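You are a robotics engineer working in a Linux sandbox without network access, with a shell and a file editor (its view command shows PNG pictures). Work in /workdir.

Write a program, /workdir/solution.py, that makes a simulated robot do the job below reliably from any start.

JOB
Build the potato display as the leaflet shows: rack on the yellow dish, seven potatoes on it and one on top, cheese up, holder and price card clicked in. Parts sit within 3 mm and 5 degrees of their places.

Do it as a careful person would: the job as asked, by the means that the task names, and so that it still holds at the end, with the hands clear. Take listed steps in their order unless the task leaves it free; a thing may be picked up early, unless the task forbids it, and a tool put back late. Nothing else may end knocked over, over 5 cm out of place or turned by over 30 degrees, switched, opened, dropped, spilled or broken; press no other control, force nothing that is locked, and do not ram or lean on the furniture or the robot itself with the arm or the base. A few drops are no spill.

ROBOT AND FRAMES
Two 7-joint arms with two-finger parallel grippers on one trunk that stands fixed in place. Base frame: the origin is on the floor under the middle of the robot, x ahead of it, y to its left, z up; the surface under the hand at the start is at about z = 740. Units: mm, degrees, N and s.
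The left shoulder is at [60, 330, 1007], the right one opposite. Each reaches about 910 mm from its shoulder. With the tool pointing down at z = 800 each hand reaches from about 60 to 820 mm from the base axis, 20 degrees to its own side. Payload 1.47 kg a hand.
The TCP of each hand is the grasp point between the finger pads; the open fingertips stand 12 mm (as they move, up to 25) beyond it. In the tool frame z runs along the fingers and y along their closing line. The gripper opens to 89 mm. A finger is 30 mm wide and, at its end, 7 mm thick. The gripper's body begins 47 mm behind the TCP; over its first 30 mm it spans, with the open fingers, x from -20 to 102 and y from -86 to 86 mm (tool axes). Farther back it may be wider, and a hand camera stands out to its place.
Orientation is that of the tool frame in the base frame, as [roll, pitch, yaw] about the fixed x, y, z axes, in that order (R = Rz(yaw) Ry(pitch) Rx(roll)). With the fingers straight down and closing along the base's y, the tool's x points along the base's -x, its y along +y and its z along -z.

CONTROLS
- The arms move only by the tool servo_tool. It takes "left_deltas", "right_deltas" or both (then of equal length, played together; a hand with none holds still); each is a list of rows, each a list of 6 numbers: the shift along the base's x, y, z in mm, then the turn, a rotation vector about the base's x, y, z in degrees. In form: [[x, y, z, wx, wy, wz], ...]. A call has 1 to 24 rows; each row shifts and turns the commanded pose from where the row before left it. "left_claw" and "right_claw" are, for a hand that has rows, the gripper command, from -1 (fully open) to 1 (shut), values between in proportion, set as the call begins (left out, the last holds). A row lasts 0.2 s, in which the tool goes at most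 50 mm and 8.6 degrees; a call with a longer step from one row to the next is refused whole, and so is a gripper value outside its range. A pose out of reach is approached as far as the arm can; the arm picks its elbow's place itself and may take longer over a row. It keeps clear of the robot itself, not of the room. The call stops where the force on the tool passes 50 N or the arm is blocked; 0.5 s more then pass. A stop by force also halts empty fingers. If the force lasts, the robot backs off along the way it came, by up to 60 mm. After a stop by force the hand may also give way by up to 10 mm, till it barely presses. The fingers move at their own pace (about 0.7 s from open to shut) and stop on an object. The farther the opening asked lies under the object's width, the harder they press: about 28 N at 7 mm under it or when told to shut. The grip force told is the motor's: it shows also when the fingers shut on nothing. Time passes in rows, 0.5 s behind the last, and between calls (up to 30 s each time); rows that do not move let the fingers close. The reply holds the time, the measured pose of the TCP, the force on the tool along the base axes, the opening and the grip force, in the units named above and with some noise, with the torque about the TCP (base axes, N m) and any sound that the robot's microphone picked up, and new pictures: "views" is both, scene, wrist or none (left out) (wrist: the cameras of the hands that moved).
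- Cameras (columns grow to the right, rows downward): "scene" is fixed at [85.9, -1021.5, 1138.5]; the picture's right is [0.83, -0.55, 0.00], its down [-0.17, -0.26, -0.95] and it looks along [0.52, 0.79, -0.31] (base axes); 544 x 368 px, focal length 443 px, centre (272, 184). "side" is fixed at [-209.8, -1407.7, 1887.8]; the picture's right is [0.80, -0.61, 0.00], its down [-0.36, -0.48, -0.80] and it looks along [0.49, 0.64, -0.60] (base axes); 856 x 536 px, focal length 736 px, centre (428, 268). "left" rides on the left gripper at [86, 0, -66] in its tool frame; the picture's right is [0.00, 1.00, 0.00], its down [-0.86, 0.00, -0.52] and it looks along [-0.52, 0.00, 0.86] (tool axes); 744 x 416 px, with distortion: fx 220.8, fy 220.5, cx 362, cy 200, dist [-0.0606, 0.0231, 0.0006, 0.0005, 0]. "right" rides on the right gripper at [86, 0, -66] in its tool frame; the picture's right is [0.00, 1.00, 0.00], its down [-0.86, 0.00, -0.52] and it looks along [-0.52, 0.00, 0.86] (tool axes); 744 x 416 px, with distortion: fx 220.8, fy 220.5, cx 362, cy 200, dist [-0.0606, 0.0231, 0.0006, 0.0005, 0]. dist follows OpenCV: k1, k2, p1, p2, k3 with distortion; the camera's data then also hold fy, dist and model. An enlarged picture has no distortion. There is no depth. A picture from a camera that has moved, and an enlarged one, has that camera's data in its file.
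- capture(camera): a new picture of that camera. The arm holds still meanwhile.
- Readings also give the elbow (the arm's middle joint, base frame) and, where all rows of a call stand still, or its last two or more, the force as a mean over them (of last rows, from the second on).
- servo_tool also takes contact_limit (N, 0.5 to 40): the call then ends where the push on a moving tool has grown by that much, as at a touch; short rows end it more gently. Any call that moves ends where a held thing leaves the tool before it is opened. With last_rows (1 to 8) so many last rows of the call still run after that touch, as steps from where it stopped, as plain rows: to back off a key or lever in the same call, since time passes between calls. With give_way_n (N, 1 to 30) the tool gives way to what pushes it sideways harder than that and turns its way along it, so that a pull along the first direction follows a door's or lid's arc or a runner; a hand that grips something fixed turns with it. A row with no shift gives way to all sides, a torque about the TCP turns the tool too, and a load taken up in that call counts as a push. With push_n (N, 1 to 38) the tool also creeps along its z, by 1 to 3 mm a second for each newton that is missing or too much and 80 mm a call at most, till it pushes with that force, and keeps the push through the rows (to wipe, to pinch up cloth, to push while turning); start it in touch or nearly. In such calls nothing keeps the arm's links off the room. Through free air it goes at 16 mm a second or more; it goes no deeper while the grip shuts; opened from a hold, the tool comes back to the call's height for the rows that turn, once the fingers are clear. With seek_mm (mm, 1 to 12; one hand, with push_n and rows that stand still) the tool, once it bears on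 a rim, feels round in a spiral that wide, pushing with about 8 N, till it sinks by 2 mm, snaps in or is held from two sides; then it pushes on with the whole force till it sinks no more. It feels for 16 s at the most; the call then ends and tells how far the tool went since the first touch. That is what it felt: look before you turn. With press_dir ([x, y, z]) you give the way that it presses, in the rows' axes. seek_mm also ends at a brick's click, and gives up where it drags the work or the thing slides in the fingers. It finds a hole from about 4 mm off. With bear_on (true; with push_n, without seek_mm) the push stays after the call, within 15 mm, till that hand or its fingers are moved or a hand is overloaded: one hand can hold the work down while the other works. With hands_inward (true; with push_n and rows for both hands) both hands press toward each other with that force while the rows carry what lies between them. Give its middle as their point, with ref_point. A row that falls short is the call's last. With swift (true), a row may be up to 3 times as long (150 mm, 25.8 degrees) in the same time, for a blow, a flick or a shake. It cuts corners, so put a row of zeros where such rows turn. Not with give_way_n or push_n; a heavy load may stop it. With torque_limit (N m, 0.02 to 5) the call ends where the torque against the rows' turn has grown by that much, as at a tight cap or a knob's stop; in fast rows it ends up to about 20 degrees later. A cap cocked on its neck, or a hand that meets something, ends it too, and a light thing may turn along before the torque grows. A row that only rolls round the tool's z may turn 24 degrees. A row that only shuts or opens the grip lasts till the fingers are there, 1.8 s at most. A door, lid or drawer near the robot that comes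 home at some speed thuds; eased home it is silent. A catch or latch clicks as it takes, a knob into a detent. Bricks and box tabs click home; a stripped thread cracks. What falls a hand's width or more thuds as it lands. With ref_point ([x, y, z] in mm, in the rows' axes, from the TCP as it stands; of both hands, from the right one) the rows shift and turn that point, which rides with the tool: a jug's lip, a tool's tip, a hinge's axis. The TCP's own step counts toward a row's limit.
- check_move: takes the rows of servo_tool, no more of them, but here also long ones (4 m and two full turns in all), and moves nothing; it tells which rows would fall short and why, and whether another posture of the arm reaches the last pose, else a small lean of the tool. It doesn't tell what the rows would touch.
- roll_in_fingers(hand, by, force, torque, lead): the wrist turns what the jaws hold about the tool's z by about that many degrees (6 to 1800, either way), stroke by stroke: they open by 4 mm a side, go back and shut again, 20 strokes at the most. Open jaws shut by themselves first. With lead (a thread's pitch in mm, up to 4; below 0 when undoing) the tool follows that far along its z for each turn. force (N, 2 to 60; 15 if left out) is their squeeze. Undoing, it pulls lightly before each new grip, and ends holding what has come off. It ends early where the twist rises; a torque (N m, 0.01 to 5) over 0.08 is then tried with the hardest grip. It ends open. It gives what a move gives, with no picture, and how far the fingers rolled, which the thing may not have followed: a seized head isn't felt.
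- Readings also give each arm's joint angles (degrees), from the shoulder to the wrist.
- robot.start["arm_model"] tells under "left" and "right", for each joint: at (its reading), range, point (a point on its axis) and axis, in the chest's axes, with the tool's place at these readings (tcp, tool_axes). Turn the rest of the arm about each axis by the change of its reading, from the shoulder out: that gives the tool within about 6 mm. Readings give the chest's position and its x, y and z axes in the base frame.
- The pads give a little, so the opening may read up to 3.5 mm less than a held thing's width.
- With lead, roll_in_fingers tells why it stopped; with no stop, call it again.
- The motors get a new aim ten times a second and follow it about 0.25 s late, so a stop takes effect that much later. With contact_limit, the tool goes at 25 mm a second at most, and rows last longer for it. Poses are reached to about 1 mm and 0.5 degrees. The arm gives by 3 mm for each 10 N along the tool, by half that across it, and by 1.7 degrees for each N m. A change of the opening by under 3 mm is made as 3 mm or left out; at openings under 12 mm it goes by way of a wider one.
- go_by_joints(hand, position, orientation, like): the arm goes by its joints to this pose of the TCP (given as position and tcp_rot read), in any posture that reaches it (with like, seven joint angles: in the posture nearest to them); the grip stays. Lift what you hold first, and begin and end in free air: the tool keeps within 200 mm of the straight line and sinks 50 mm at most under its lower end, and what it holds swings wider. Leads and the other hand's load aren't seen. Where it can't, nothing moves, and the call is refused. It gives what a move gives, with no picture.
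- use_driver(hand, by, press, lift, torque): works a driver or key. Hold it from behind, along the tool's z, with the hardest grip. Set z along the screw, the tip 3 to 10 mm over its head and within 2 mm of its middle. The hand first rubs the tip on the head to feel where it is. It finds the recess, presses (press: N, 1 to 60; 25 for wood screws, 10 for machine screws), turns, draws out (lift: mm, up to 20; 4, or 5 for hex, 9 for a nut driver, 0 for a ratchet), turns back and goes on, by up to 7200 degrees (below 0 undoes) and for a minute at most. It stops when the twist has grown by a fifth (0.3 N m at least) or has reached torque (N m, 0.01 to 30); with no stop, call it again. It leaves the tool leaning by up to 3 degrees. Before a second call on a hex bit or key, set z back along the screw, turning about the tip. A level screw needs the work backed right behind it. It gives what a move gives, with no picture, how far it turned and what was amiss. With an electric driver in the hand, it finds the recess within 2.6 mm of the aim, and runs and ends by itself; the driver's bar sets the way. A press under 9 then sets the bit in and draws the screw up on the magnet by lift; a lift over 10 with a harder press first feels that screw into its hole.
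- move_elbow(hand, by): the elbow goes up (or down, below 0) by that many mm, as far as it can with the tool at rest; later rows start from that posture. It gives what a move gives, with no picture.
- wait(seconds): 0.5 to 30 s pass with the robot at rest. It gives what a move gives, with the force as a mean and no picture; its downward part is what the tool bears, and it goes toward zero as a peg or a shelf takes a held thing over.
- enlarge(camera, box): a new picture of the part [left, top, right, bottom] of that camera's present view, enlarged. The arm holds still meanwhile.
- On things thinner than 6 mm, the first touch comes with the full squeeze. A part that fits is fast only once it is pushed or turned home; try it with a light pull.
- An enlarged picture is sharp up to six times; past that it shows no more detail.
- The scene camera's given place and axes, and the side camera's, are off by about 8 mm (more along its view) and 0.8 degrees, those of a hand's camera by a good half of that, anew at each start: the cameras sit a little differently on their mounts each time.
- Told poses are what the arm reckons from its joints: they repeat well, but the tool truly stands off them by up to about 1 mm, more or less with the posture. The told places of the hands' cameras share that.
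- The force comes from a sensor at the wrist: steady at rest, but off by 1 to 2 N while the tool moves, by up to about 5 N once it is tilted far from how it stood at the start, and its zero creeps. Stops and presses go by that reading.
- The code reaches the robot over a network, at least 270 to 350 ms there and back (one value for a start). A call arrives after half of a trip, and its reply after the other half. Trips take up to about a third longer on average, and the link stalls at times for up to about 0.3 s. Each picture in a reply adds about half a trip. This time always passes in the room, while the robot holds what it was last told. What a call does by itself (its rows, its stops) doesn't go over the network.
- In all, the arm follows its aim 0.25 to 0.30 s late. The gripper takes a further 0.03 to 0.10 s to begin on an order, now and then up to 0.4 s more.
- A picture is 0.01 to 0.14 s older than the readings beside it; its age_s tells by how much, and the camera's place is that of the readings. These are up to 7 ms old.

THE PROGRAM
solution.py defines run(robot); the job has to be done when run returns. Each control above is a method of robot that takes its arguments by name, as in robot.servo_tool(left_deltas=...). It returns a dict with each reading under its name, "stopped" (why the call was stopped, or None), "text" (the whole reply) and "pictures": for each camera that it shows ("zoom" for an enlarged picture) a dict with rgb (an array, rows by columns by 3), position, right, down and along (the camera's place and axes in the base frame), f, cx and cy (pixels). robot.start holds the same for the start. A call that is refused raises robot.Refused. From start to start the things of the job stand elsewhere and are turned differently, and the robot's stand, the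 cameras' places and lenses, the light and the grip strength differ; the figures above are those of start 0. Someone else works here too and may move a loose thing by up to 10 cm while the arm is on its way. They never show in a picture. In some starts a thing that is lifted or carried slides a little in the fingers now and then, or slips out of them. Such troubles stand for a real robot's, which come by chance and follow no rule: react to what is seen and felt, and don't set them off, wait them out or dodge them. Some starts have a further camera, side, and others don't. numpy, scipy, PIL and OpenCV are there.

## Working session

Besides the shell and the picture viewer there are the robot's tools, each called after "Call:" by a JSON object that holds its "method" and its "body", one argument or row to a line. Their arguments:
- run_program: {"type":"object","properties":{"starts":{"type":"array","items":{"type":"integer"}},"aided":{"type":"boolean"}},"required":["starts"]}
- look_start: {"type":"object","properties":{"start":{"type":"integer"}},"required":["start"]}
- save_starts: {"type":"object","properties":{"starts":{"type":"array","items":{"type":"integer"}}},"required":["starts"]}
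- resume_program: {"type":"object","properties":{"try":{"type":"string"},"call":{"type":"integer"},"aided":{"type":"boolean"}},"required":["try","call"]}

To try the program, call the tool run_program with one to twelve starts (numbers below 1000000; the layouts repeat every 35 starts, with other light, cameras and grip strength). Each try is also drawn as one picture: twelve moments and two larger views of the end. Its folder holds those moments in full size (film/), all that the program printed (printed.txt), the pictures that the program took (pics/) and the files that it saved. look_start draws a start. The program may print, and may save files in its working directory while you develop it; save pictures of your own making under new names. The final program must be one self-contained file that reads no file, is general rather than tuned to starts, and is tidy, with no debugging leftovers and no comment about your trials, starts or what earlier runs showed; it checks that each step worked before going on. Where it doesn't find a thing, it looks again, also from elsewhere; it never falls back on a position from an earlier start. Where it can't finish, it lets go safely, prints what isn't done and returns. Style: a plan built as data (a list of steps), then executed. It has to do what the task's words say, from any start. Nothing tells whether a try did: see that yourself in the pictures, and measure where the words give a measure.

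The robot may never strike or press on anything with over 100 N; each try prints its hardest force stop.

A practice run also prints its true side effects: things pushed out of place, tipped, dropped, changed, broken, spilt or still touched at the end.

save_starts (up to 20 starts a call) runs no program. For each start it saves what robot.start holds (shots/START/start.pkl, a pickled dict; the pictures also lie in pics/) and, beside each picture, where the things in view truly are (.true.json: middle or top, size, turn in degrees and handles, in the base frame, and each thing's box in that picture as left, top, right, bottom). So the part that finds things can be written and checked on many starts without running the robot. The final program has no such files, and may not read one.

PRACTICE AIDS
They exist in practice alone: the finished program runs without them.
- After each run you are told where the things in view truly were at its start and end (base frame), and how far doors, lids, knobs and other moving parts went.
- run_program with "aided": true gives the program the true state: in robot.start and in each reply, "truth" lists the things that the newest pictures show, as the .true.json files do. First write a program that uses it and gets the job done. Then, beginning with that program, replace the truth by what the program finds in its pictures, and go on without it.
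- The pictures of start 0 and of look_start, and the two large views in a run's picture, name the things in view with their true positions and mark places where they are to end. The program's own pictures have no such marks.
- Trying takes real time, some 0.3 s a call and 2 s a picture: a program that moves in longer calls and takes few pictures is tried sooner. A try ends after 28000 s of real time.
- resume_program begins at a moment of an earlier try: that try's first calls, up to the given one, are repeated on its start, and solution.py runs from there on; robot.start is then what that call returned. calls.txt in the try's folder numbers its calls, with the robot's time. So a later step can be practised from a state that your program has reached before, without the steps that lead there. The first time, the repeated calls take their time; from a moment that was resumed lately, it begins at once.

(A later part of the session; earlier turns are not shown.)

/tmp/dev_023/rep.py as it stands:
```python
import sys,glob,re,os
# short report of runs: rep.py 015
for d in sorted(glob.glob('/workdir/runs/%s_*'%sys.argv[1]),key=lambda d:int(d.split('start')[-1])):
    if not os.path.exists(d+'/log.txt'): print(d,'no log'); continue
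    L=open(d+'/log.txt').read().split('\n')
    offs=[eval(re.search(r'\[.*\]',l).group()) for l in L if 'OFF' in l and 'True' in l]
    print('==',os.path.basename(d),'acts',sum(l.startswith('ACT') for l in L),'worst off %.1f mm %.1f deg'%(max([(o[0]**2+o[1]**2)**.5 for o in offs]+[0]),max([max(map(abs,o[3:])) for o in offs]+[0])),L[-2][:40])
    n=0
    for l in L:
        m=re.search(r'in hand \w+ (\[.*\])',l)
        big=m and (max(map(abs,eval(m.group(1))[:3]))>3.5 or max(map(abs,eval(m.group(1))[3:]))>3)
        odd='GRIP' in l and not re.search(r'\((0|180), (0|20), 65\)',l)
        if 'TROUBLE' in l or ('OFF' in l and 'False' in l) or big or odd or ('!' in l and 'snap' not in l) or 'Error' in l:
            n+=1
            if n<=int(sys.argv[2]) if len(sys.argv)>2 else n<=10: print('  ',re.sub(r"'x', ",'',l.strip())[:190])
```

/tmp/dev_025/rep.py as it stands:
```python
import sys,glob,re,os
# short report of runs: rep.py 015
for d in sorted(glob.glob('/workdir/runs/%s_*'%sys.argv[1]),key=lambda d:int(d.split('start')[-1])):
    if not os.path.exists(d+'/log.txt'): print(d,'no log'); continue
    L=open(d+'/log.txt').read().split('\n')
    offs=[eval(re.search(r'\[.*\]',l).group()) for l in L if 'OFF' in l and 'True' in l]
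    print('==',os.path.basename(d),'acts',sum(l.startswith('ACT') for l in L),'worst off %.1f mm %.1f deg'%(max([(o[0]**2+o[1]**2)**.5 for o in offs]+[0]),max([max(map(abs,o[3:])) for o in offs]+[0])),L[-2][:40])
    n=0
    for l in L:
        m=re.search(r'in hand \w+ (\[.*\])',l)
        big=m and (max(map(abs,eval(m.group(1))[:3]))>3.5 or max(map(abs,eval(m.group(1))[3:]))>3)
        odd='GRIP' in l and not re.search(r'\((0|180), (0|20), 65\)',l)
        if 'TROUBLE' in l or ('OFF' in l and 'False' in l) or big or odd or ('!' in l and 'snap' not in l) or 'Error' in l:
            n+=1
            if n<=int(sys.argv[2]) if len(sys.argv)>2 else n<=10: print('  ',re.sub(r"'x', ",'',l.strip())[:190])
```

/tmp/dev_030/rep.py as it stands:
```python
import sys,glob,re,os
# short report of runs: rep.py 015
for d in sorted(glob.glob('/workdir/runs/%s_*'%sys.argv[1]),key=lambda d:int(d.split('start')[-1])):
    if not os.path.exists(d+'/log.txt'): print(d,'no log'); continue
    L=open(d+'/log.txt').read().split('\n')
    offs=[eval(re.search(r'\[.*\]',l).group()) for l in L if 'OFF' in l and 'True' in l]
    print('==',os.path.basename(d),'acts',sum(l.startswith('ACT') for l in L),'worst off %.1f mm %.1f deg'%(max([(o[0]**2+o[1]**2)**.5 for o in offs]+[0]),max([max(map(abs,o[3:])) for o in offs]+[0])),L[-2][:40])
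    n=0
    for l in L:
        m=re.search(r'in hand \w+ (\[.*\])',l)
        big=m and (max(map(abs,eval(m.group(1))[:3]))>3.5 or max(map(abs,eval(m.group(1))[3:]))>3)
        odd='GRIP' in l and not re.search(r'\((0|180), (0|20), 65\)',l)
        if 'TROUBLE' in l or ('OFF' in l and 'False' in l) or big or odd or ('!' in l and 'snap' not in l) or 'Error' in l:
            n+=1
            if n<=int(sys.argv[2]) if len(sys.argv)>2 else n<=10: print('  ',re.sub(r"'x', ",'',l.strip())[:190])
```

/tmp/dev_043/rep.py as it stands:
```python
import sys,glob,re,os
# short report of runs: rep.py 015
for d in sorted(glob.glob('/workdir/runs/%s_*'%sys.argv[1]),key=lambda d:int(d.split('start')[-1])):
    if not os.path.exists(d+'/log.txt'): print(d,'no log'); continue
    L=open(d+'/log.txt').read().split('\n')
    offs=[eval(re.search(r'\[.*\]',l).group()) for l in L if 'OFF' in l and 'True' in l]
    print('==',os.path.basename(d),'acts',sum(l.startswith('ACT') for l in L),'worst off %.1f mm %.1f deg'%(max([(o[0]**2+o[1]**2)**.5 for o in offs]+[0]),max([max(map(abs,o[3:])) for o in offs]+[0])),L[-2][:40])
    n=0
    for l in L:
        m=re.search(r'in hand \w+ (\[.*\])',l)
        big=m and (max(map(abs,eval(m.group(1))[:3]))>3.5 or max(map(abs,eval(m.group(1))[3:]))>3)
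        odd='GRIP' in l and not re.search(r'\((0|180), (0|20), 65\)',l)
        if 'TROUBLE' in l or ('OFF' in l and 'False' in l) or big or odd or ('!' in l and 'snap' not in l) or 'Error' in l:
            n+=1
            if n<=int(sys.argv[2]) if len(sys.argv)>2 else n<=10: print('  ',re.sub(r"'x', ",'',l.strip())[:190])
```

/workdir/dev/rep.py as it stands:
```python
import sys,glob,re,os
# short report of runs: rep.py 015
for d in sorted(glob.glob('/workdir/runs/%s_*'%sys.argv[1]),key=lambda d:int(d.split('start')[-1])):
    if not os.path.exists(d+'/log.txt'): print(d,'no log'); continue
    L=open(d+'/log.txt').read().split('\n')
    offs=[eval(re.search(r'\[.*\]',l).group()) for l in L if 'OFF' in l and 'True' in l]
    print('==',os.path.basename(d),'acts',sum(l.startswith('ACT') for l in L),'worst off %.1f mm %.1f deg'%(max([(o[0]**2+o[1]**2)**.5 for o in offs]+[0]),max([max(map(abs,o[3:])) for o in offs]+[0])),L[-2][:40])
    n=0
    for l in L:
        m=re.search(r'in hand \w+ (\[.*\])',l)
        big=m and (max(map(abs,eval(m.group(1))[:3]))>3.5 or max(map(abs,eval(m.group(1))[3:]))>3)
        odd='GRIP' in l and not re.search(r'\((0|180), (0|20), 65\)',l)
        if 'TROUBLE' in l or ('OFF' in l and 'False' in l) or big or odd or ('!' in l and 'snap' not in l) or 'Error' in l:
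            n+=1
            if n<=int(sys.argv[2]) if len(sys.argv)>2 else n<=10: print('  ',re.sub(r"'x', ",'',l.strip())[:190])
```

Call:
{"method": "run_program", "body": {
  "starts": [185,186,187,188,189,190,191,192,193,194],
  "aided": true
}}

```text
start 185: the program ran to its end; ended at 1366 s after 895 calls; force stops 0; side effects: none; picture: runs/044_start185/film.png
truly, at the start (base frame, mm): square yellow dish middle [636.0, -176.0, 776.0], turned -92.0 degrees; potato rack middle [581.0, -522.0, 765.0], turned 87.0 degrees; cheese potato middle [468.0, 82.0, 764.0], turned 177.0 degrees; cheese potato middle [478.0, 167.0, 764.0], turned 170.0 degrees; cheese potato middle [485.0, 250.0, 764.0], turned -5.0 degrees; cheese potato middle [565.0, 71.0, 764.0], turned 174.0 degrees; cheese potato middle [573.0, 153.0, 764.0], turned -10.0 degrees; cheese potato middle [584.0, 242.0, 764.0], turned 179.0 degrees; cheese potato middle [661.0, 57.0, 764.0], turned -2.0 degrees; cheese potato middle [672.0, 145.0, 764.0], turned 172.0 degrees; card holder middle [849.0, -400.0, 811.0], turned -109.0 degrees; cheese potato price card middle [814.0, -509.0, 781.0], turned -109.0 degrees; dark baking tray middle [574.0, 155.0, 746.0], turned -96.0 degrees; uncapped kale pouch middle [557.0, 400.0, 806.0], turned -87.0 degrees; uncapped kale pouch middle [627.0, 400.0, 806.0], turned -92.0 degrees; uncapped kale pouch middle [697.0, 400.0, 806.0], turned -89.0 degrees
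truly, at the end (base frame, mm): square yellow dish middle [636.0, -176.0, 776.0], turned -92.0 degrees; potato rack middle [636.0, -175.0, 820.0], turned -92.0 degrees; cheese potato middle [702.0, -224.0, 835.0], turned -92.0 degrees; cheese potato middle [566.0, -123.0, 835.0], turned -92.0 degrees; cheese potato middle [636.0, -98.0, 835.0], turned -92.0 degrees; cheese potato middle [706.0, -129.0, 835.0], turned -93.0 degrees; cheese potato middle [630.0, -252.0, 835.0], turned -93.0 degrees; cheese potato middle [633.0, -175.0, 874.0], turned -92.0 degrees; cheese potato middle [634.0, -174.0, 835.0], turned -92.0 degrees; cheese potato middle [563.0, -219.0, 835.0], turned -92.0 degrees; card holder middle [744.0, -179.0, 881.0], turned -92.0 degrees; cheese potato price card middle [745.0, -178.0, 969.0], turned -92.0 degrees; uncapped kale pouch middle [557.0, 400.0, 806.0], turned -87.0 degrees; uncapped carrot pouch middle [557.0, 520.0, 806.0], turned -93.0 degrees; uncapped kale pouch middle [627.0, 400.0, 806.0], turned -92.0 degrees; uncapped carrot pouch middle [627.0, 520.0, 806.0], turned -88.0 degrees
truly, parts that move: pizza box inner wall turns from 90 (shut) to 0 (open) degrees: 0 at the start, 0 to 0 on the way, 0 at the end; pizza box left front ear turns from 90 (shut) to 0 (open) degrees: -0 at the start, -0 to -0 on the way, -0 at the end; pizza box wall top turns from 90 (shut) to 0 (open) degrees: -0 at the start, -0 to -0 on the way, -0 at the end; pizza box front wall turns from 90 (shut) to 0 (open) degrees: -0 at the start, -0 to -0 on the way, -0 at the end
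right potato on the rack: the right hand was stopped
front right potato on the rack: the left hand was stopped
The potato display is built.

start 186: the program ran to its end; ended at 2289 s after 1523 calls; force stops 0; side effects: none; picture: runs/044_start186/film.png
truly, at the start (base frame, mm): square yellow dish middle [579.0, -114.0, 776.0], turned -85.0 degrees; potato rack middle [507.0, -452.0, 765.0], turned -56.0 degrees; cheese potato middle [507.0, 120.0, 764.0], turned -176.0 degrees; cheese potato middle [506.0, 206.0, 764.0], turned 177.0 degrees; cheese potato middle [503.0, 288.0, 764.0], turned 2.0 degrees; cheese potato middle [605.0, 121.0, 764.0], turned -179.0 degrees; cheese potato middle [602.0, 203.0, 764.0], turned -3.0 degrees; cheese potato middle [603.0, 293.0, 764.0], turned -174.0 degrees; cheese potato middle [701.0, 118.0, 764.0], turned 5.0 degrees; cheese potato middle [702.0, 208.0, 764.0], turned 179.0 degrees; card holder middle [823.0, -383.0, 811.0], turned -63.0 degrees; cheese potato price card middle [876.0, -485.0, 781.0], turned -63.0 degrees; dark baking tray middle [603.0, 205.0, 746.0], turned -89.0 degrees; uncapped kale pouch middle [557.0, 450.0, 806.0], turned -87.0 degrees; uncapped kale pouch middle [627.0, 450.0, 806.0], turned -92.0 degrees
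truly, at the end (base frame, mm): square yellow dish middle [579.0, -114.0, 776.0], turned -85.0 degrees; potato rack middle [579.0, -114.0, 820.0], turned -85.0 degrees; cheese potato middle [651.0, -155.0, 835.0], turned -85.0 degrees; cheese potato middle [578.0, -113.0, 874.0], turned -85.0 degrees; cheese potato middle [578.0, -114.0, 835.0], turned -85.0 degrees; cheese potato middle [643.0, -59.0, 835.0], turned -85.0 degrees; cheese potato middle [585.0, -190.0, 835.0], turned -85.0 degrees; cheese potato middle [511.0, -167.0, 835.0], turned -85.0 degrees; cheese potato middle [571.0, -37.0, 835.0], turned -85.0 degrees; cheese potato middle [504.0, -72.0, 835.0], turned -85.0 degrees; card holder middle [686.0, -107.0, 881.0], turned -86.0 degrees; cheese potato price card middle [677.0, -357.0, 741.0], turned -131.0 degrees; pickle tub middle [672.0, -790.0, 750.0], turned -90.0 degrees; slotted block middle [852.0, -433.0, 754.0], turned -63.0 degrees; pizza box left front ear middle [583.0, -775.0, 741.0], turned to -0.0 degrees (shut 90.0, open 0.0); pizza box inner wall middle [472.0, -721.0, 741.0], turned to 0.0 degrees (shut 90.0, open 0.0)
truly, parts that move: pizza box inner wall turns from 90 (shut) to 0 (open) degrees: 0 at the start, 0 to 0 on the way, 0 at the end; pizza box left front ear turns from 90 (shut) to 0 (open) degrees: -0 at the start, -0 to -0 on the way, -0 at the end
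back left potato on the rack: the right hand was stopped
price card clicked in: the card does not click in
price card clicked in: the card does not click in
price card clicked in: the right hand cannot get to where it should
price card clicked in: the right hand cannot get to where it should
price card clicked in: the right hand cannot get to where it should
price card clicked in: the right hand cannot get to where it should
hands clear: the right hand cannot get to where it should
hands clear: the right hand cannot get to where it should
hands clear: the right hand cannot get to where it should
hands clear: the right hand cannot get to where it should
hands clear: the right hand cannot get to where it should
hands clear: the right hand cannot get to where it should
Not done: price card clicked in; hands clear

start 187: the program ran to its end; ended at 1316 s after 865 calls; force stops 0; side effects: none; picture: runs/044_start187/film.png
truly, at the start (base frame, mm): square yellow dish middle [469.0, -177.0, 776.0], turned 8.0 degrees; potato rack middle [445.0, -517.0, 765.0], turned -108.0 degrees; cheese potato middle [520.0, 58.0, 764.0], turned -176.0 degrees; cheese potato middle [518.0, 144.0, 764.0], turned 177.0 degrees; cheese potato middle [514.0, 226.0, 764.0], turned 2.0 degrees; cheese potato middle [618.0, 60.0, 764.0], turned -179.0 degrees; cheese potato middle [614.0, 142.0, 764.0], turned -3.0 degrees; cheese potato middle [614.0, 232.0, 764.0], turned -174.0 degrees; cheese potato middle [714.0, 58.0, 764.0], turned 5.0 degrees; cheese potato middle [714.0, 148.0, 764.0], turned 179.0 degrees; card holder middle [751.0, -326.0, 811.0], turned -78.0 degrees; cheese potato price card middle [776.0, -438.0, 781.0], turned -78.0 degrees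; dark baking tray middle [615.0, 144.0, 746.0], turned -89.0 degrees; uncapped kale pouch middle [557.0, 400.0, 806.0], turned -87.0 degrees; uncapped kale pouch middle [627.0, 400.0, 806.0], turned -92.0 degrees; uncapped kale pouch middle [697.0, 400.0, 806.0], turned -89.0 degrees
truly, at the end (base frame, mm): square yellow dish middle [469.0, -177.0, 776.0], turned 8.0 degrees; potato rack middle [468.0, -176.0, 820.0], turned -82.0 degrees; cheese potato middle [542.0, -213.0, 835.0], turned -82.0 degrees; cheese potato middle [529.0, -117.0, 835.0], turned -82.0 degrees; cheese potato middle [468.0, -175.0, 874.0], turned -82.0 degrees; cheese potato middle [477.0, -251.0, 835.0], turned -82.0 degrees; cheese potato middle [466.0, -174.0, 835.0], turned -82.0 degrees; cheese potato middle [404.0, -232.0, 835.0], turned -82.0 degrees; cheese potato middle [456.0, -99.0, 835.0], turned -82.0 degrees; cheese potato middle [391.0, -137.0, 835.0], turned -82.0 degrees; card holder middle [576.0, -160.0, 881.0], turned -82.0 degrees; cheese potato price card middle [576.0, -160.0, 969.0], turned -82.0 degrees; uncapped kale pouch middle [557.0, 400.0, 806.0], turned -87.0 degrees; uncapped carrot pouch middle [557.0, 520.0, 806.0], turned -93.0 degrees; uncapped kale pouch middle [627.0, 400.0, 806.0], turned -92.0 degrees; uncapped carrot pouch middle [627.0, 520.0, 806.0], turned -88.0 degrees
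truly, parts that move: pizza box inner wall turns from 90 (shut) to 0 (open) degrees: 0 at the start, 0 to 0 on the way, 0 at the end; pizza box wall top turns from 90 (shut) to 0 (open) degrees: -0 at the start, -0 to -0 on the way, -0 at the end; pizza box right front ear turns from 90 (shut) to 0 (open) degrees: -0 at the start, -0 to -0 on the way, -0 at the end; pizza box front wall turns from 90 (shut) to 0 (open) degrees: -0 at the start, -0 to -0 on the way, -0 at the end
middle potato on the rack: the right hand was stopped
The potato display is built.

start 188: the program ran to its end; ended at 1260 s after 845 calls; force stops 0; side effects: none; picture: runs/044_start188/film.png
truly, at the start (base frame, mm): square yellow dish middle [631.0, -143.0, 776.0], turned 88.0 degrees; potato rack middle [519.0, -437.0, 765.0], turned -3.0 degrees; cheese potato middle [516.0, 73.0, 764.0], turned -174.0 degrees; cheese potato middle [512.0, 159.0, 764.0], turned 179.0 degrees; cheese potato middle [506.0, 242.0, 764.0], turned 4.0 degrees; cheese potato middle [614.0, 78.0, 764.0], turned -177.0 degrees; cheese potato middle [608.0, 160.0, 764.0], turned -1.0 degrees; cheese potato middle [606.0, 250.0, 764.0], turned -172.0 degrees; cheese potato middle [710.0, 79.0, 764.0], turned 7.0 degrees; cheese potato middle [708.0, 168.0, 764.0], turned -179.0 degrees; card holder middle [796.0, -363.0, 811.0], turned -95.0 degrees; cheese potato price card middle [788.0, -478.0, 781.0], turned -95.0 degrees; uncapped kale pouch middle [557.0, 400.0, 806.0], turned -87.0 degrees; uncapped kale pouch middle [627.0, 400.0, 806.0], turned -92.0 degrees; dark baking tray middle [609.0, 162.0, 746.0], turned -87.0 degrees; uncapped carrot pouch middle [557.0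, 520.0, 806.0], turned -93.0 degrees
truly, at the end (base frame, mm): square yellow dish middle [631.0, -143.0, 776.0], turned 88.0 degrees; potato rack middle [631.0, -143.0, 820.0], turned -92.0 degrees; cheese potato middle [698.0, -191.0, 835.0], turned -92.0 degrees; cheese potato middle [702.0, -96.0, 835.0], turned -92.0 degrees; cheese potato middle [630.0, -142.0, 835.0], turned -92.0 degrees; cheese potato middle [627.0, -219.0, 835.0], turned -92.0 degrees; cheese potato middle [632.0, -64.0, 835.0], turned -92.0 degrees; cheese potato middle [562.0, -91.0, 835.0], turned -92.0 degrees; cheese potato middle [558.0, -188.0, 835.0], turned -92.0 degrees; cheese potato middle [630.0, -142.0, 874.0], turned -92.0 degrees; card holder middle [739.0, -147.0, 881.0], turned -91.0 degrees; cheese potato price card middle [740.0, -147.0, 969.0], turned -91.0 degrees; uncapped kale pouch middle [557.0, 400.0, 806.0], turned -87.0 degrees; uncapped carrot pouch middle [557.0, 520.0, 806.0], turned -93.0 degrees; uncapped kale pouch middle [627.0, 400.0, 806.0], turned -92.0 degrees; uncapped carrot pouch middle [627.0, 520.0, 806.0], turned -88.0 degrees
truly, parts that move: pizza box inner wall turns from 90 (shut) to 0 (open) degrees: 0 at the start, 0 to 0 on the way, 0 at the end
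middle potato on the rack: the potato is not where it was
front right potato on the rack: the right hand was stopped
potato on top: the left hand was stopped
potato on top: the left hand was stopped
The potato display is built.

start 189: the program ran to its end; ended at 1124 s after 764 calls; force stops 0; side effects: none; picture: runs/044_start189/film.png
truly, at the start (base frame, mm): square yellow dish middle [618.0, -187.0, 776.0], turned -6.0 degrees; potato rack middle [594.0, -505.0, 765.0], turned -80.0 degrees; cheese potato middle [484.0, 66.0, 764.0], turned -177.0 degrees; cheese potato middle [485.0, 152.0, 764.0], turned 176.0 degrees; cheese potato middle [484.0, 234.0, 764.0], turned 1.0 degrees; cheese potato middle [583.0, 65.0, 764.0], turned 180.0 degrees; cheese potato middle [581.0, 148.0, 764.0], turned -4.0 degrees; cheese potato middle [584.0, 237.0, 764.0], turned -175.0 degrees; cheese potato middle [679.0, 61.0, 764.0], turned 4.0 degrees; cheese potato middle [681.0, 150.0, 764.0], turned 178.0 degrees; card holder middle [874.0, -386.0, 811.0], turned -68.0 degrees; cheese potato price card middle [917.0, -492.0, 781.0], turned -68.0 degrees; dark baking tray middle [582.0, 149.0, 746.0], turned -90.0 degrees; uncapped kale pouch middle [557.0, 400.0, 806.0], turned -87.0 degrees; uncapped kale pouch middle [627.0, 400.0, 806.0], turned -92.0 degrees; uncapped kale pouch middle [697.0, 400.0, 806.0], turned -89.0 degrees
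truly, at the end (base frame, mm): square yellow dish middle [618.0, -187.0, 776.0], turned -6.0 degrees; potato rack middle [617.0, -187.0, 820.0], turned -95.0 degrees; cheese potato middle [681.0, -240.0, 835.0], turned -95.0 degrees; cheese potato middle [690.0, -144.0, 835.0], turned -96.0 degrees; cheese potato middle [616.0, -187.0, 835.0], turned -96.0 degrees; cheese potato middle [608.0, -262.0, 835.0], turned -95.0 degrees; cheese potato middle [623.0, -109.0, 835.0], turned -96.0 degrees; cheese potato middle [551.0, -131.0, 835.0], turned -96.0 degrees; cheese potato middle [542.0, -228.0, 835.0], turned -96.0 degrees; cheese potato middle [617.0, -185.0, 874.0], turned -96.0 degrees; card holder middle [725.0, -198.0, 881.0], turned -96.0 degrees; cheese potato price card middle [725.0, -198.0, 969.0], turned -96.0 degrees; uncapped kale pouch middle [557.0, 400.0, 806.0], turned -87.0 degrees; uncapped carrot pouch middle [557.0, 520.0, 806.0], turned -93.0 degrees; uncapped kale pouch middle [627.0, 400.0, 806.0], turned -92.0 degrees; uncapped carrot pouch middle [627.0, 520.0, 806.0], turned -88.0 degrees
truly, parts that move: pizza box inner wall turns from 90 (shut) to 0 (open) degrees: 0 at the start, 0 to 0 on the way, 0 at the end; pizza box left front ear turns from 90 (shut) to 0 (open) degrees: -0 at the start, -0 to -0 on the way, -0 at the end
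The potato display is built.

start 190: the program ran to its end; ended at 1304 s after 884 calls; force stops 0; side effects: none; picture: runs/044_start190/film.png
truly, at the start (base frame, mm): square yellow dish middle [623.0, -203.0, 776.0], turned -88.0 degrees; potato rack middle [504.0, -522.0, 765.0], turned -160.0 degrees; cheese potato middle [518.0, 46.0, 764.0], turned -175.0 degrees; cheese potato middle [516.0, 132.0, 764.0], turned 178.0 degrees; cheese potato middle [511.0, 215.0, 764.0], turned 3.0 degrees; cheese potato middle [616.0, 49.0, 764.0], turned -178.0 degrees; cheese potato middle [612.0, 132.0, 764.0], turned -2.0 degrees; cheese potato middle [611.0, 221.0, 764.0], turned -173.0 degrees; cheese potato middle [713.0, 49.0, 764.0], turned 6.0 degrees; cheese potato middle [712.0, 139.0, 764.0], turned 180.0 degrees; card holder middle [923.0, -389.0, 811.0], turned -116.0 degrees; cheese potato price card middle [874.0, -493.0, 781.0], turned -116.0 degrees; dark baking tray middle [613.0, 134.0, 746.0], turned -88.0 degrees; uncapped kale pouch middle [557.0, 400.0, 806.0], turned -87.0 degrees; uncapped kale pouch middle [627.0, 400.0, 806.0], turned -92.0 degrees; uncapped kale pouch middle [697.0, 400.0, 806.0], turned -89.0 degrees
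truly, at the end (base frame, mm): square yellow dish middle [623.0, -203.0, 776.0], turned -88.0 degrees; potato rack middle [623.0, -203.0, 820.0], turned -88.0 degrees; cheese potato middle [694.0, -247.0, 835.0], turned -87.0 degrees; cheese potato middle [689.0, -150.0, 835.0], turned -88.0 degrees; cheese potato middle [625.0, -279.0, 835.0], turned -87.0 degrees; cheese potato middle [550.0, -158.0, 835.0], turned -87.0 degrees; cheese potato middle [622.0, -201.0, 835.0], turned -87.0 degrees; cheese potato middle [619.0, -124.0, 835.0], turned -88.0 degrees; cheese potato middle [622.0, -202.0, 874.0], turned -88.0 degrees; cheese potato middle [554.0, -253.0, 835.0], turned -88.0 degrees; card holder middle [731.0, -198.0, 881.0], turned -87.0 degrees; cheese potato price card middle [731.0, -198.0, 969.0], turned -88.0 degrees; uncapped kale pouch middle [557.0, 400.0, 806.0], turned -87.0 degrees; uncapped carrot pouch middle [557.0, 520.0, 806.0], turned -93.0 degrees; uncapped kale pouch middle [627.0, 400.0, 806.0], turned -92.0 degrees; uncapped carrot pouch middle [627.0, 520.0, 806.0], turned -88.0 degrees
truly, parts that move: pizza box inner wall turns from 90 (shut) to 0 (open) degrees: 0 at the start, 0 to 0 on the way, 0 at the end; pizza box wall top turns from 90 (shut) to 0 (open) degrees: -0 at the start, -0 to -0 on the way, -0 at the end; pizza box right front ear turns from 90 (shut) to 0 (open) degrees: -0 at the start, -0 to -0 on the way, -0 at the end; pizza box front wall turns from 90 (shut) to 0 (open) degrees: -0 at the start, -0 to -0 on the way, -0 at the end
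right potato on the rack: the right hand was stopped
The potato display is built.

start 191: the program ran to its end; ended at 1088 s after 732 calls; force stops 0; side effects: none; picture: runs/044_start191/film.png
truly, at the start (base frame, mm): square yellow dish middle [529.0, -212.0, 776.0], turned 167.0 degrees; potato rack middle [512.0, -542.0, 765.0], turned -73.0 degrees; cheese potato middle [434.0, 68.0, 764.0], turned 175.0 degrees; cheese potato middle [446.0, 153.0, 764.0], turned 168.0 degrees; cheese potato middle [455.0, 236.0, 764.0], turned -7.0 degrees; cheese potato middle [532.0, 55.0, 764.0], turned 172.0 degrees; cheese potato middle [540.0, 138.0, 764.0], turned -12.0 degrees; cheese potato middle [554.0, 226.0, 764.0], turned 177.0 degrees; cheese potato middle [627.0, 39.0, 764.0], turned -4.0 degrees; cheese potato middle [640.0, 128.0, 764.0], turned 170.0 degrees; card holder middle [821.0, -385.0, 811.0], turned -68.0 degrees; cheese potato price card middle [865.0, -492.0, 781.0], turned -68.0 degrees; dark baking tray middle [542.0, 139.0, 746.0], turned -98.0 degrees; uncapped kale pouch middle [557.0, 400.0, 806.0], turned -87.0 degrees; uncapped kale pouch middle [627.0, 400.0, 806.0], turned -92.0 degrees
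truly, at the end (base frame, mm): square yellow dish middle [529.0, -212.0, 776.0], turned 167.0 degrees; potato rack middle [529.0, -212.0, 820.0], turned -103.0 degrees; cheese potato middle [586.0, -274.0, 835.0], turned -103.0 degrees; cheese potato middle [607.0, -180.0, 835.0], turned -103.0 degrees; cheese potato middle [528.0, -211.0, 835.0], turned -103.0 degrees; cheese potato middle [471.0, -148.0, 835.0], turned -103.0 degrees; cheese potato middle [528.0, -212.0, 874.0], turned -103.0 degrees; cheese potato middle [449.0, -241.0, 835.0], turned -103.0 degrees; cheese potato middle [510.0, -286.0, 835.0], turned -103.0 degrees; cheese potato middle [546.0, -136.0, 835.0], turned -103.0 degrees; card holder middle [635.0, -237.0, 881.0], turned -103.0 degrees; cheese potato price card middle [635.0, -236.0, 969.0], turned -103.0 degrees; uncapped kale pouch middle [557.0, 400.0, 806.0], turned -87.0 degrees; uncapped carrot pouch middle [557.0, 520.0, 806.0], turned -93.0 degrees; uncapped kale pouch middle [627.0, 400.0, 806.0], turned -92.0 degrees; uncapped carrot pouch middle [627.0, 520.0, 806.0], turned -88.0 degrees
truly, parts that move: pizza box inner wall turns from 90 (shut) to 0 (open) degrees: 0 at the start, 0 to 0 on the way, 0 at the end
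back left potato on the rack: the potato is not where it was
The potato display is built.

start 192: the program ran to its end; ended at 334 s after 222 calls; force stops 0; side effects: none; picture: runs/044_start192/film.png
truly, at the start (base frame, mm): square yellow dish middle [595.0, -209.0, 776.0], turned 4.0 degrees; potato rack middle [480.0, -515.0, 765.0], turned -164.0 degrees; cheese potato middle [509.0, 87.0, 764.0], turned 178.0 degrees; cheese potato middle [517.0, 173.0, 764.0], turned 171.0 degrees; cheese potato middle [522.0, 256.0, 764.0], turned -4.0 degrees; cheese potato middle [606.0, 78.0, 764.0], turned 175.0 degrees; cheese potato middle [612.0, 161.0, 764.0], turned -9.0 degrees; cheese potato middle [622.0, 250.0, 764.0], turned 180.0 degrees; cheese potato middle [702.0, 67.0, 764.0], turned -1.0 degrees; cheese potato middle [712.0, 155.0, 764.0], turned 173.0 degrees; card holder middle [834.0, -303.0, 811.0], turned -54.0 degrees; cheese potato price card middle [903.0, -395.0, 781.0], turned -54.0 degrees; dark baking tray middle [613.0, 163.0, 746.0], turned -95.0 degrees; uncapped kale pouch middle [557.0, 400.0, 806.0], turned -87.0 degrees; uncapped kale pouch middle [627.0, 400.0, 806.0], turned -92.0 degrees; uncapped kale pouch middle [697.0, 400.0, 806.0], turned -89.0 degrees
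truly, at the end (base frame, mm): square yellow dish middle [595.0, -209.0, 776.0], turned 4.0 degrees; potato rack middle [480.0, -515.0, 765.0], turned -164.0 degrees; cheese potato middle [509.0, 87.0, 764.0], turned 178.0 degrees; cheese potato middle [517.0, 173.0, 764.0], turned 171.0 degrees; cheese potato middle [522.0, 256.0, 764.0], turned -4.0 degrees; cheese potato middle [606.0, 78.0, 764.0], turned 175.0 degrees; cheese potato middle [612.0, 161.0, 764.0], turned -9.0 degrees; cheese potato middle [622.0, 250.0, 764.0], turned 180.0 degrees; cheese potato middle [702.0, 67.0, 764.0], turned -1.0 degrees; cheese potato middle [712.0, 155.0, 764.0], turned 173.0 degrees; card holder middle [834.0, -303.0, 811.0], turned -54.0 degrees; cheese potato price card middle [903.0, -395.0, 781.0], turned -54.0 degrees; uncapped kale pouch middle [557.0, 400.0, 806.0], turned -87.0 degrees; uncapped carrot pouch middle [557.0, 520.0, 806.0], turned -93.0 degrees; uncapped kale pouch middle [627.0, 400.0, 806.0], turned -92.0 degrees; uncapped carrot pouch middle [627.0, 520.0, 806.0], turned -88.0 degrees
rack on the dish: the right hand cannot get to where it should
rack on the dish: the right hand cannot get to where it should
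rack on the dish: the right hand cannot get to where it should
rack on the dish: the right hand cannot get to where it should
rack on the dish: the right hand cannot get to where it should
rack on the dish: the right hand cannot get to where it should
Not done: rack on the dish; block within reach; back right potato on the rack; back left potato on the rack; right potato on the rack; middle potato on the rack; left potato on the rack; front right potato on the rack; front left potato on the rack; back right potato still in place; back left potato still in place; right potato still in place; middle potato still in place; left potato still in place; front right potato still in place; potato on top; block still within reach; holder clicked in; price card clicked in

start 193: the program ran to its end; ended at 972 s after 639 calls; force stops 0; side effects: none; picture: runs/044_start193/film.png
truly, at the start (base frame, mm): square yellow dish middle [597.0, -293.0, 776.0], turned 177.0 degrees; potato rack middle [592.0, -632.0, 765.0], turned 46.0 degrees; cheese potato middle [452.0, -73.0, 764.0], turned -178.0 degrees; cheese potato middle [453.0, 13.0, 764.0], turned 175.0 degrees; cheese potato middle [452.0, 96.0, 764.0], turned 0.0 degrees; cheese potato middle [550.0, -74.0, 764.0], turned 179.0 degrees; cheese potato middle [549.0, 8.0, 764.0], turned -5.0 degrees; cheese potato middle [552.0, 98.0, 764.0], turned -176.0 degrees; cheese potato middle [646.0, -79.0, 764.0], turned 3.0 degrees; cheese potato middle [649.0, 10.0, 764.0], turned 177.0 degrees; card holder middle [839.0, -455.0, 811.0], turned -104.0 degrees; cheese potato price card middle [813.0, -567.0, 781.0], turned -104.0 degrees; dark baking tray middle [550.0, 10.0, 746.0], turned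 -91.0 degrees; uncapped kale pouch middle [557.0, 300.0, 806.0], turned -87.0 degrees; uncapped kale pouch middle [627.0, 300.0, 806.0], turned -92.0 degrees
truly, at the end (base frame, mm): square yellow dish middle [597.0, -293.0, 776.0], turned 177.0 degrees; potato rack middle [597.0, -293.0, 820.0], turned -93.0 degrees; cheese potato middle [662.0, -344.0, 835.0], turned -93.0 degrees; cheese potato middle [668.0, -248.0, 835.0], turned -94.0 degrees; cheese potato middle [595.0, -292.0, 835.0], turned -93.0 degrees; cheese potato middle [591.0, -368.0, 835.0], turned -93.0 degrees; cheese potato middle [600.0, -215.0, 835.0], turned -93.0 degrees; cheese potato middle [529.0, -240.0, 835.0], turned -93.0 degrees; cheese potato middle [523.0, -336.0, 835.0], turned -93.0 degrees; cheese potato middle [595.0, -293.0, 874.0], turned -93.0 degrees; card holder middle [705.0, -299.0, 881.0], turned -93.0 degrees; cheese potato price card middle [706.0, -299.0, 969.0], turned -93.0 degrees; uncapped carrot pouch middle [557.0, 420.0, 806.0], turned -93.0 degrees; uncapped kale pouch middle [557.0, 300.0, 806.0], turned -87.0 degrees; uncapped carrot pouch middle [627.0, 420.0, 806.0], turned -88.0 degrees; uncapped kale pouch middle [627.0, 300.0, 806.0], turned -92.0 degrees
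truly, parts that move: pizza box inner wall turns from 90 (shut) to 0 (open) degrees: 0 at the start, 0 to 0 on the way, 0 at the end
The potato display is built.

start 194: the program ran to its end; ended at 1091 s after 734 calls; force stops 0; side effects: none; picture: runs/044_start194/film.png
truly, at the start (base frame, mm): square yellow dish middle [608.0, -155.0, 776.0], turned -92.0 degrees; potato rack middle [486.0, -489.0, 765.0], turned -80.0 degrees; cheese potato middle [451.0, 84.0, 764.0], turned -175.0 degrees; cheese potato middle [449.0, 170.0, 764.0], turned 178.0 degrees; cheese potato middle [444.0, 253.0, 764.0], turned 3.0 degrees; cheese potato middle [549.0, 87.0, 764.0], turned -178.0 degrees; cheese potato middle [545.0, 169.0, 764.0], turned -2.0 degrees; cheese potato middle [544.0, 259.0, 764.0], turned -173.0 degrees; cheese potato middle [645.0, 86.0, 764.0], turned 6.0 degrees; cheese potato middle [645.0, 175.0, 764.0], turned 180.0 degrees; card holder middle [719.0, -402.0, 811.0], turned -89.0 degrees; cheese potato price card middle [722.0, -516.0, 781.0], turned -89.0 degrees; uncapped kale pouch middle [557.0, 400.0, 806.0], turned -87.0 degrees; dark baking tray middle [546.0, 171.0, 746.0], turned -88.0 degrees; uncapped kale pouch middle [627.0, 400.0, 806.0], turned -92.0 degrees; uncapped kale pouch middle [697.0, 400.0, 806.0], turned -89.0 degrees
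truly, at the end (base frame, mm): square yellow dish middle [608.0, -155.0, 776.0], turned -92.0 degrees; potato rack middle [609.0, -155.0, 820.0], turned -92.0 degrees; cheese potato middle [675.0, -204.0, 835.0], turned -92.0 degrees; cheese potato middle [679.0, -108.0, 835.0], turned -92.0 degrees; cheese potato middle [611.0, -77.0, 835.0], turned -92.0 degrees; cheese potato middle [604.0, -231.0, 835.0], turned -92.0 degrees; cheese potato middle [608.0, -154.0, 835.0], turned -92.0 degrees; cheese potato middle [540.0, -103.0, 835.0], turned -92.0 degrees; cheese potato middle [536.0, -200.0, 835.0], turned -92.0 degrees; cheese potato middle [607.0, -153.0, 874.0], turned -92.0 degrees; card holder middle [717.0, -158.0, 881.0], turned -92.0 degrees; cheese potato price card middle [718.0, -158.0, 969.0], turned -92.0 degrees; uncapped kale pouch middle [557.0, 400.0, 806.0], turned -87.0 degrees; uncapped carrot pouch middle [557.0, 520.0, 806.0], turned -93.0 degrees; uncapped kale pouch middle [627.0, 400.0, 806.0], turned -92.0 degrees; uncapped carrot pouch middle [627.0, 520.0, 806.0], turned -88.0 degrees
truly, parts that move: pizza box left front ear turns from 90 (shut) to 0 (open) degrees: -0 at the start, -0 to -0 on the way, -0 at the end
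back left potato on the rack: the potato is not where it was
The potato display is built.
```

```bash
cd /workdir/dev; python3 rep.py 044 14
```

```text
== 044_start185 acts 20 worst off 1.3 mm 1.5 deg real 643 s
   in hand rack [-0.3, 0.2, -5.0, -0.2, 1.2, -0.2]
   OFF racksits [-0.1, 1.3, 0.2, 0.0, -0.4, 0.6] False
   ! #259 setpotato 393s r [477.0, 167.5, 914.2] [0.0, -0.2, 0.1] 38.8 [23, 46, 44, 69, -31, 76, 76] stopped in row 6 (right hand): the held thing left the tool; the commanded pose is now the m
   TROUBLE #259 ['setpotato'] the right hand was stopped
   ! #498 moveaside 755s l [584.6, 241.8, 858.7] [0.2, 0.2, -1.2] 38.8 [4, 19, 6, 112, -2, 50, 10] stopped in row 4 (left hand): the held thing left the tool; the commanded pose is now the meas
   TROUBLE #498 ['setpotato', 'fetchpotato', 'moveaside'] the left hand was stopped
   GRIP (466.8 127.0 767.6 yaw 167.5 tilt 84.3) left (0, -10, 86)
   GRIP (512.7 83.3 780.6 yaw -71.4 tilt 45.7) right (0, -10, 86)
   GRIP (597.7 276.0 780.7 yaw 161.1 tilt 42.1) left (0, 10, 86)
== 044_start186 acts 28 worst off 1.8 mm 0.4 deg real 1066 s
   in hand potato [0.8, 0.1, -0.5, -2.6, 1.5, -3.1]
   ! #210 setpotato 328s r [514.9, 123.2, 913.2] [0.0, -0.1, -0.5] 38.9 [31, 39, 21, 73, -14, 70, 52] stopped in row 6 (right hand): the held thing left the tool; the commanded pose is now the 
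   TROUBLE #210 ['setpotato'] the right hand was stopped
   GRIP (533.9 176.6 774.4 yaw 152.1 tilt 73.1) left (0, -10, 86)
   in hand card [0.1, -0.0, -11.8, 0.0, 0.1, 0.0]
   in hand card [-0.5, 0.0, -4.4, 0.0, 0.1, 0.0]
   in hand card [0.4, -0.0, -6.9, 0.0, -0.4, 0.0]
   in hand card [-0.0, 0.0, -5.6, 0.0, -0.1, 0.0]
   TROUBLE #856 ['setcard', 'clickin'] the card does not click in
   in hand card [0.8, -0.0, -15.0, -0.0, -0.2, -0.0]
   in hand card [0.2, -0.0, -5.0, -0.0, 0.4, -0.0]
   in hand card [0.2, -0.0, -5.3, -0.0, 0.2, -0.0]
   in hand card [-0.3, 0.0, -12.2, -0.0, 0.5, 0.0]
   in hand card [-3.2, -0.0, -4.9, -0.0, 0.5, -0.0]
== 044_start187 acts 20 worst off 1.8 mm 1.3 deg real 635 s
   OFF racksits [-1.0, -0.9, -0.0, -0.5, -0.0, -0.0] False
   ! #329 setpotato 496s r [529.8, 62.8, 870.9] [-0.7, -0.5, 0.0] 38.8 [3, 45, 52, 86, -37, 67, 61] stopped in row 5 (right hand): the held thing left the tool; the commanded pose is now the me
   TROUBLE #329 ['setpotato'] the right hand was stopped
   OFF potatosits [-1.0, -1.3, 0.1, -0.1, 0.1, -3.8] False
   GRIP (531.0 82.7 781.0 yaw 4.7 tilt 37.9) right (0, -10, 86)
== 044_start188 acts 21 worst off 1.3 mm 0.7 deg real 590 s
   in hand potato [0.6, 0.3, -0.9, -3.2, 1.6, -4.6]
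   TROUBLE #258 ['setpotato', 'fetchpotato', 'takepotato'] the potato is not where it was
   in hand potato [0.2, 0.7, -0.5, -2.7, 1.4, -3.1]
   ! #438 setpotato 652s r [523.5, 88.7, 882.0] [0.3, 0.0, -0.3] 38.9 [14, 41, 39, 82, -27, 67, 57] stopped in row 5 (right hand): the held thing left the tool; the commanded pose is now the me
   TROUBLE #438 ['setpotato'] the right hand was stopped
   ! #613 moveaside 893s l [706.2, 168.5, 860.7] [0.4, 0.3, 0.3] 38.9 [5, 33, 12, 97, -22, 33, 31] stopped in row 1 (left hand): the held thing left the tool; the commanded pose is now the meas
   TROUBLE #613 ['setpotato', 'fetchpotato', 'moveaside'] the left hand was stopped
   GRIP (714.9 141.5 780.9 yaw 166.0 tilt 45.6) left (0, -10, 86)
   ! #653 moveaside 958s l [717.9, 146.1, 904.1] [0.4, 0.2, 0.1] 39.1 [-2, 54, 42, 57, -43, 81, -82] stopped in row 6 (left hand): the held thing left the tool; the commanded pose is now the me
   TROUBLE #653 ['setpotato', 'fetchpotato', 'moveaside'] the left hand was stopped
   GRIP (710.7 169.9 772.7 yaw 157.3 tilt 73.3) left (0, -10, 86)
== 044_start189 acts 18 worst off 1.2 mm 0.6 deg real 551 s
   in hand rack [-1.6, -0.6, -5.3, -0.2, 1.2, -0.2]
   in hand potato [0.6, -0.1, -1.5, -3.7, 2.3, -4.7]
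   in hand holder [-0.5, -1.1, -9.2, -0.6, -0.2, 0.7]
   in hand holder [-0.5, -3.8, -0.6, -2.8, 0.3, -0.3]
   in hand holder [0.1, -3.6, -4.7, -3.5, -0.4, 0.1]
== 044_start190 acts 20 worst off 1.5 mm 0.5 deg real 610 s
   ! #231 setpotato 353s r [616.9, 49.6, 872.3] [-0.3, 0.1, 0.0] 38.9 [19, 50, 27, 63, -22, 71, 42] stopped in row 5 (right hand): the held thing left the tool; the commanded pose is now the me
   TROUBLE #231 ['setpotato'] the right hand was stopped
   OFF potatosits [0.7, -1.8, -0.3, -0.3, -0.3, -3.3] False
   OFF potatosits [-1.4, 0.8, -0.3, -0.0, -0.2, 0.1] False
   GRIP (552.1 -156.6 855.5 yaw -87.5 tilt 0.2) right (90, 0, 82)
== 044_start191 acts 18 worst off 1.4 mm 0.5 deg real 524 s
   TROUBLE #178 ['setpotato', 'fetchpotato', 'takepotato'] the potato is not where it was
   GRIP (500.6 77.6 783.4 yaw 176.1 tilt 0.4) right (270, 0, 82)
== 044_start192 acts 10 worst off 0.0 mm 0.0 deg real 132 s
   ! #77 findlooserack 124s r [566.9, 251.3, 989.7] [0.1, 0.3, -0.7] 88.8 [51, 69, 38, 17, -62, 83, 61] right hand out of reach, approached as far as the arm can: row 1 (row 1: the arm is stret
   ! #80 findlooserack 127s r [566.7, 252.3, 989.7] [0.2, -0.3, -0.5] 88.8 [50, 68, 38, 19, -62, 83, 62] right hand out of reach, approached as far as the arm can: row 1 (row 1: the arm is stre
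   ! #83 findlooserack 131s r [567.1, 252.7, 989.3] [0.2, -0.3, -0.6] 88.8 [50, 67, 38, 20, -62, 82, 63] right hand out of reach, approached as far as the arm can: row 1 (row 1: the arm is stre
   TROUBLE #85 ['setrack', 'findlooserack'] the right hand cannot get to where it should
   ! #99 findlooserack 158s r [555.2, 258.9, 990.1] [0.2, -0.2, -0.2] 88.8 [53, 69, 35, 16, -60, 84, 62] right hand out of reach, approached as far as the arm can: row 1 (row 1: the arm is stre
   ! #102 findlooserack 161s r [555.4, 259.5, 990.3] [-0.2, -0.2, -0.4] 88.8 [52, 67, 35, 20, -59, 83, 63] right hand out of reach, approached as far as the arm can: row 1 (row 1: the arm is st
   ! #105 findlooserack 165s r [555.4, 260.5, 989.4] [0.2, -0.3, -0.4] 88.8 [52, 67, 35, 21, -59, 82, 63] right hand out of reach, approached as far as the arm can: row 1 (row 1: the arm is str
   TROUBLE #107 ['setrack', 'findlooserack'] the right hand cannot get to where it should
   ! #121 findlooserack 191s r [554.6, 258.6, 989.2] [0.2, -0.3, -0.3] 88.8 [52, 68, 39, 18, -63, 84, 63] right hand out of reach, approached as far as the arm can: row 1 (row 1: the arm is str
   ! #124 findlooserack 194s r [554.8, 259.3, 989.3] [0.1, -0.4, -0.6] 88.8 [52, 68, 38, 19, -62, 83, 63] right hand out of reach, approached as far as the arm can: row 1 (row 1: the arm is str
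   ! #127 findlooserack 198s r [555.1, 260.0, 989.2] [0.1, -0.1, -0.7] 88.8 [51, 67, 38, 20, -62, 83, 64] right hand out of reach, approached as far as the arm can: row 1 (row 1: the arm is str
   TROUBLE #129 ['setrack', 'findlooserack'] the right hand cannot get to where it should
   ! #143 findlooserack 224s r [568.8, 250.7, 989.7] [0.5, -0.3, -0.4] 88.8 [49, 67, 41, 20, -64, 83, 63] right hand out of reach, approached as far as the arm can: row 1 (row 1: the arm is str
   ! #146 findlooserack 227s r [568.7, 250.8, 989.4] [0.4, 0.0, -0.4] 88.8 [49, 67, 41, 20, -64, 83, 63] right hand out of reach, approached as far as the arm can: row 1 (row 1: the arm is stre
== 044_start193 acts 18 worst off 1.1 mm 0.6 deg real 474 s
   OFF racksits [0.1, 1.8, 0.0, -0.0, -0.4, -0.3] False
   in hand potato [0.6, 0.2, -0.6, -2.7, 1.3, -3.1]
   in hand potato [1.3, 0.7, -1.0, -3.6, 1.7, -5.0]
== 044_start194 acts 17 worst off 1.6 mm 1.7 deg real 510 s
   TROUBLE #175 ['setpotato', 'fetchpotato', 'takepotato'] the potato is not where it was
```

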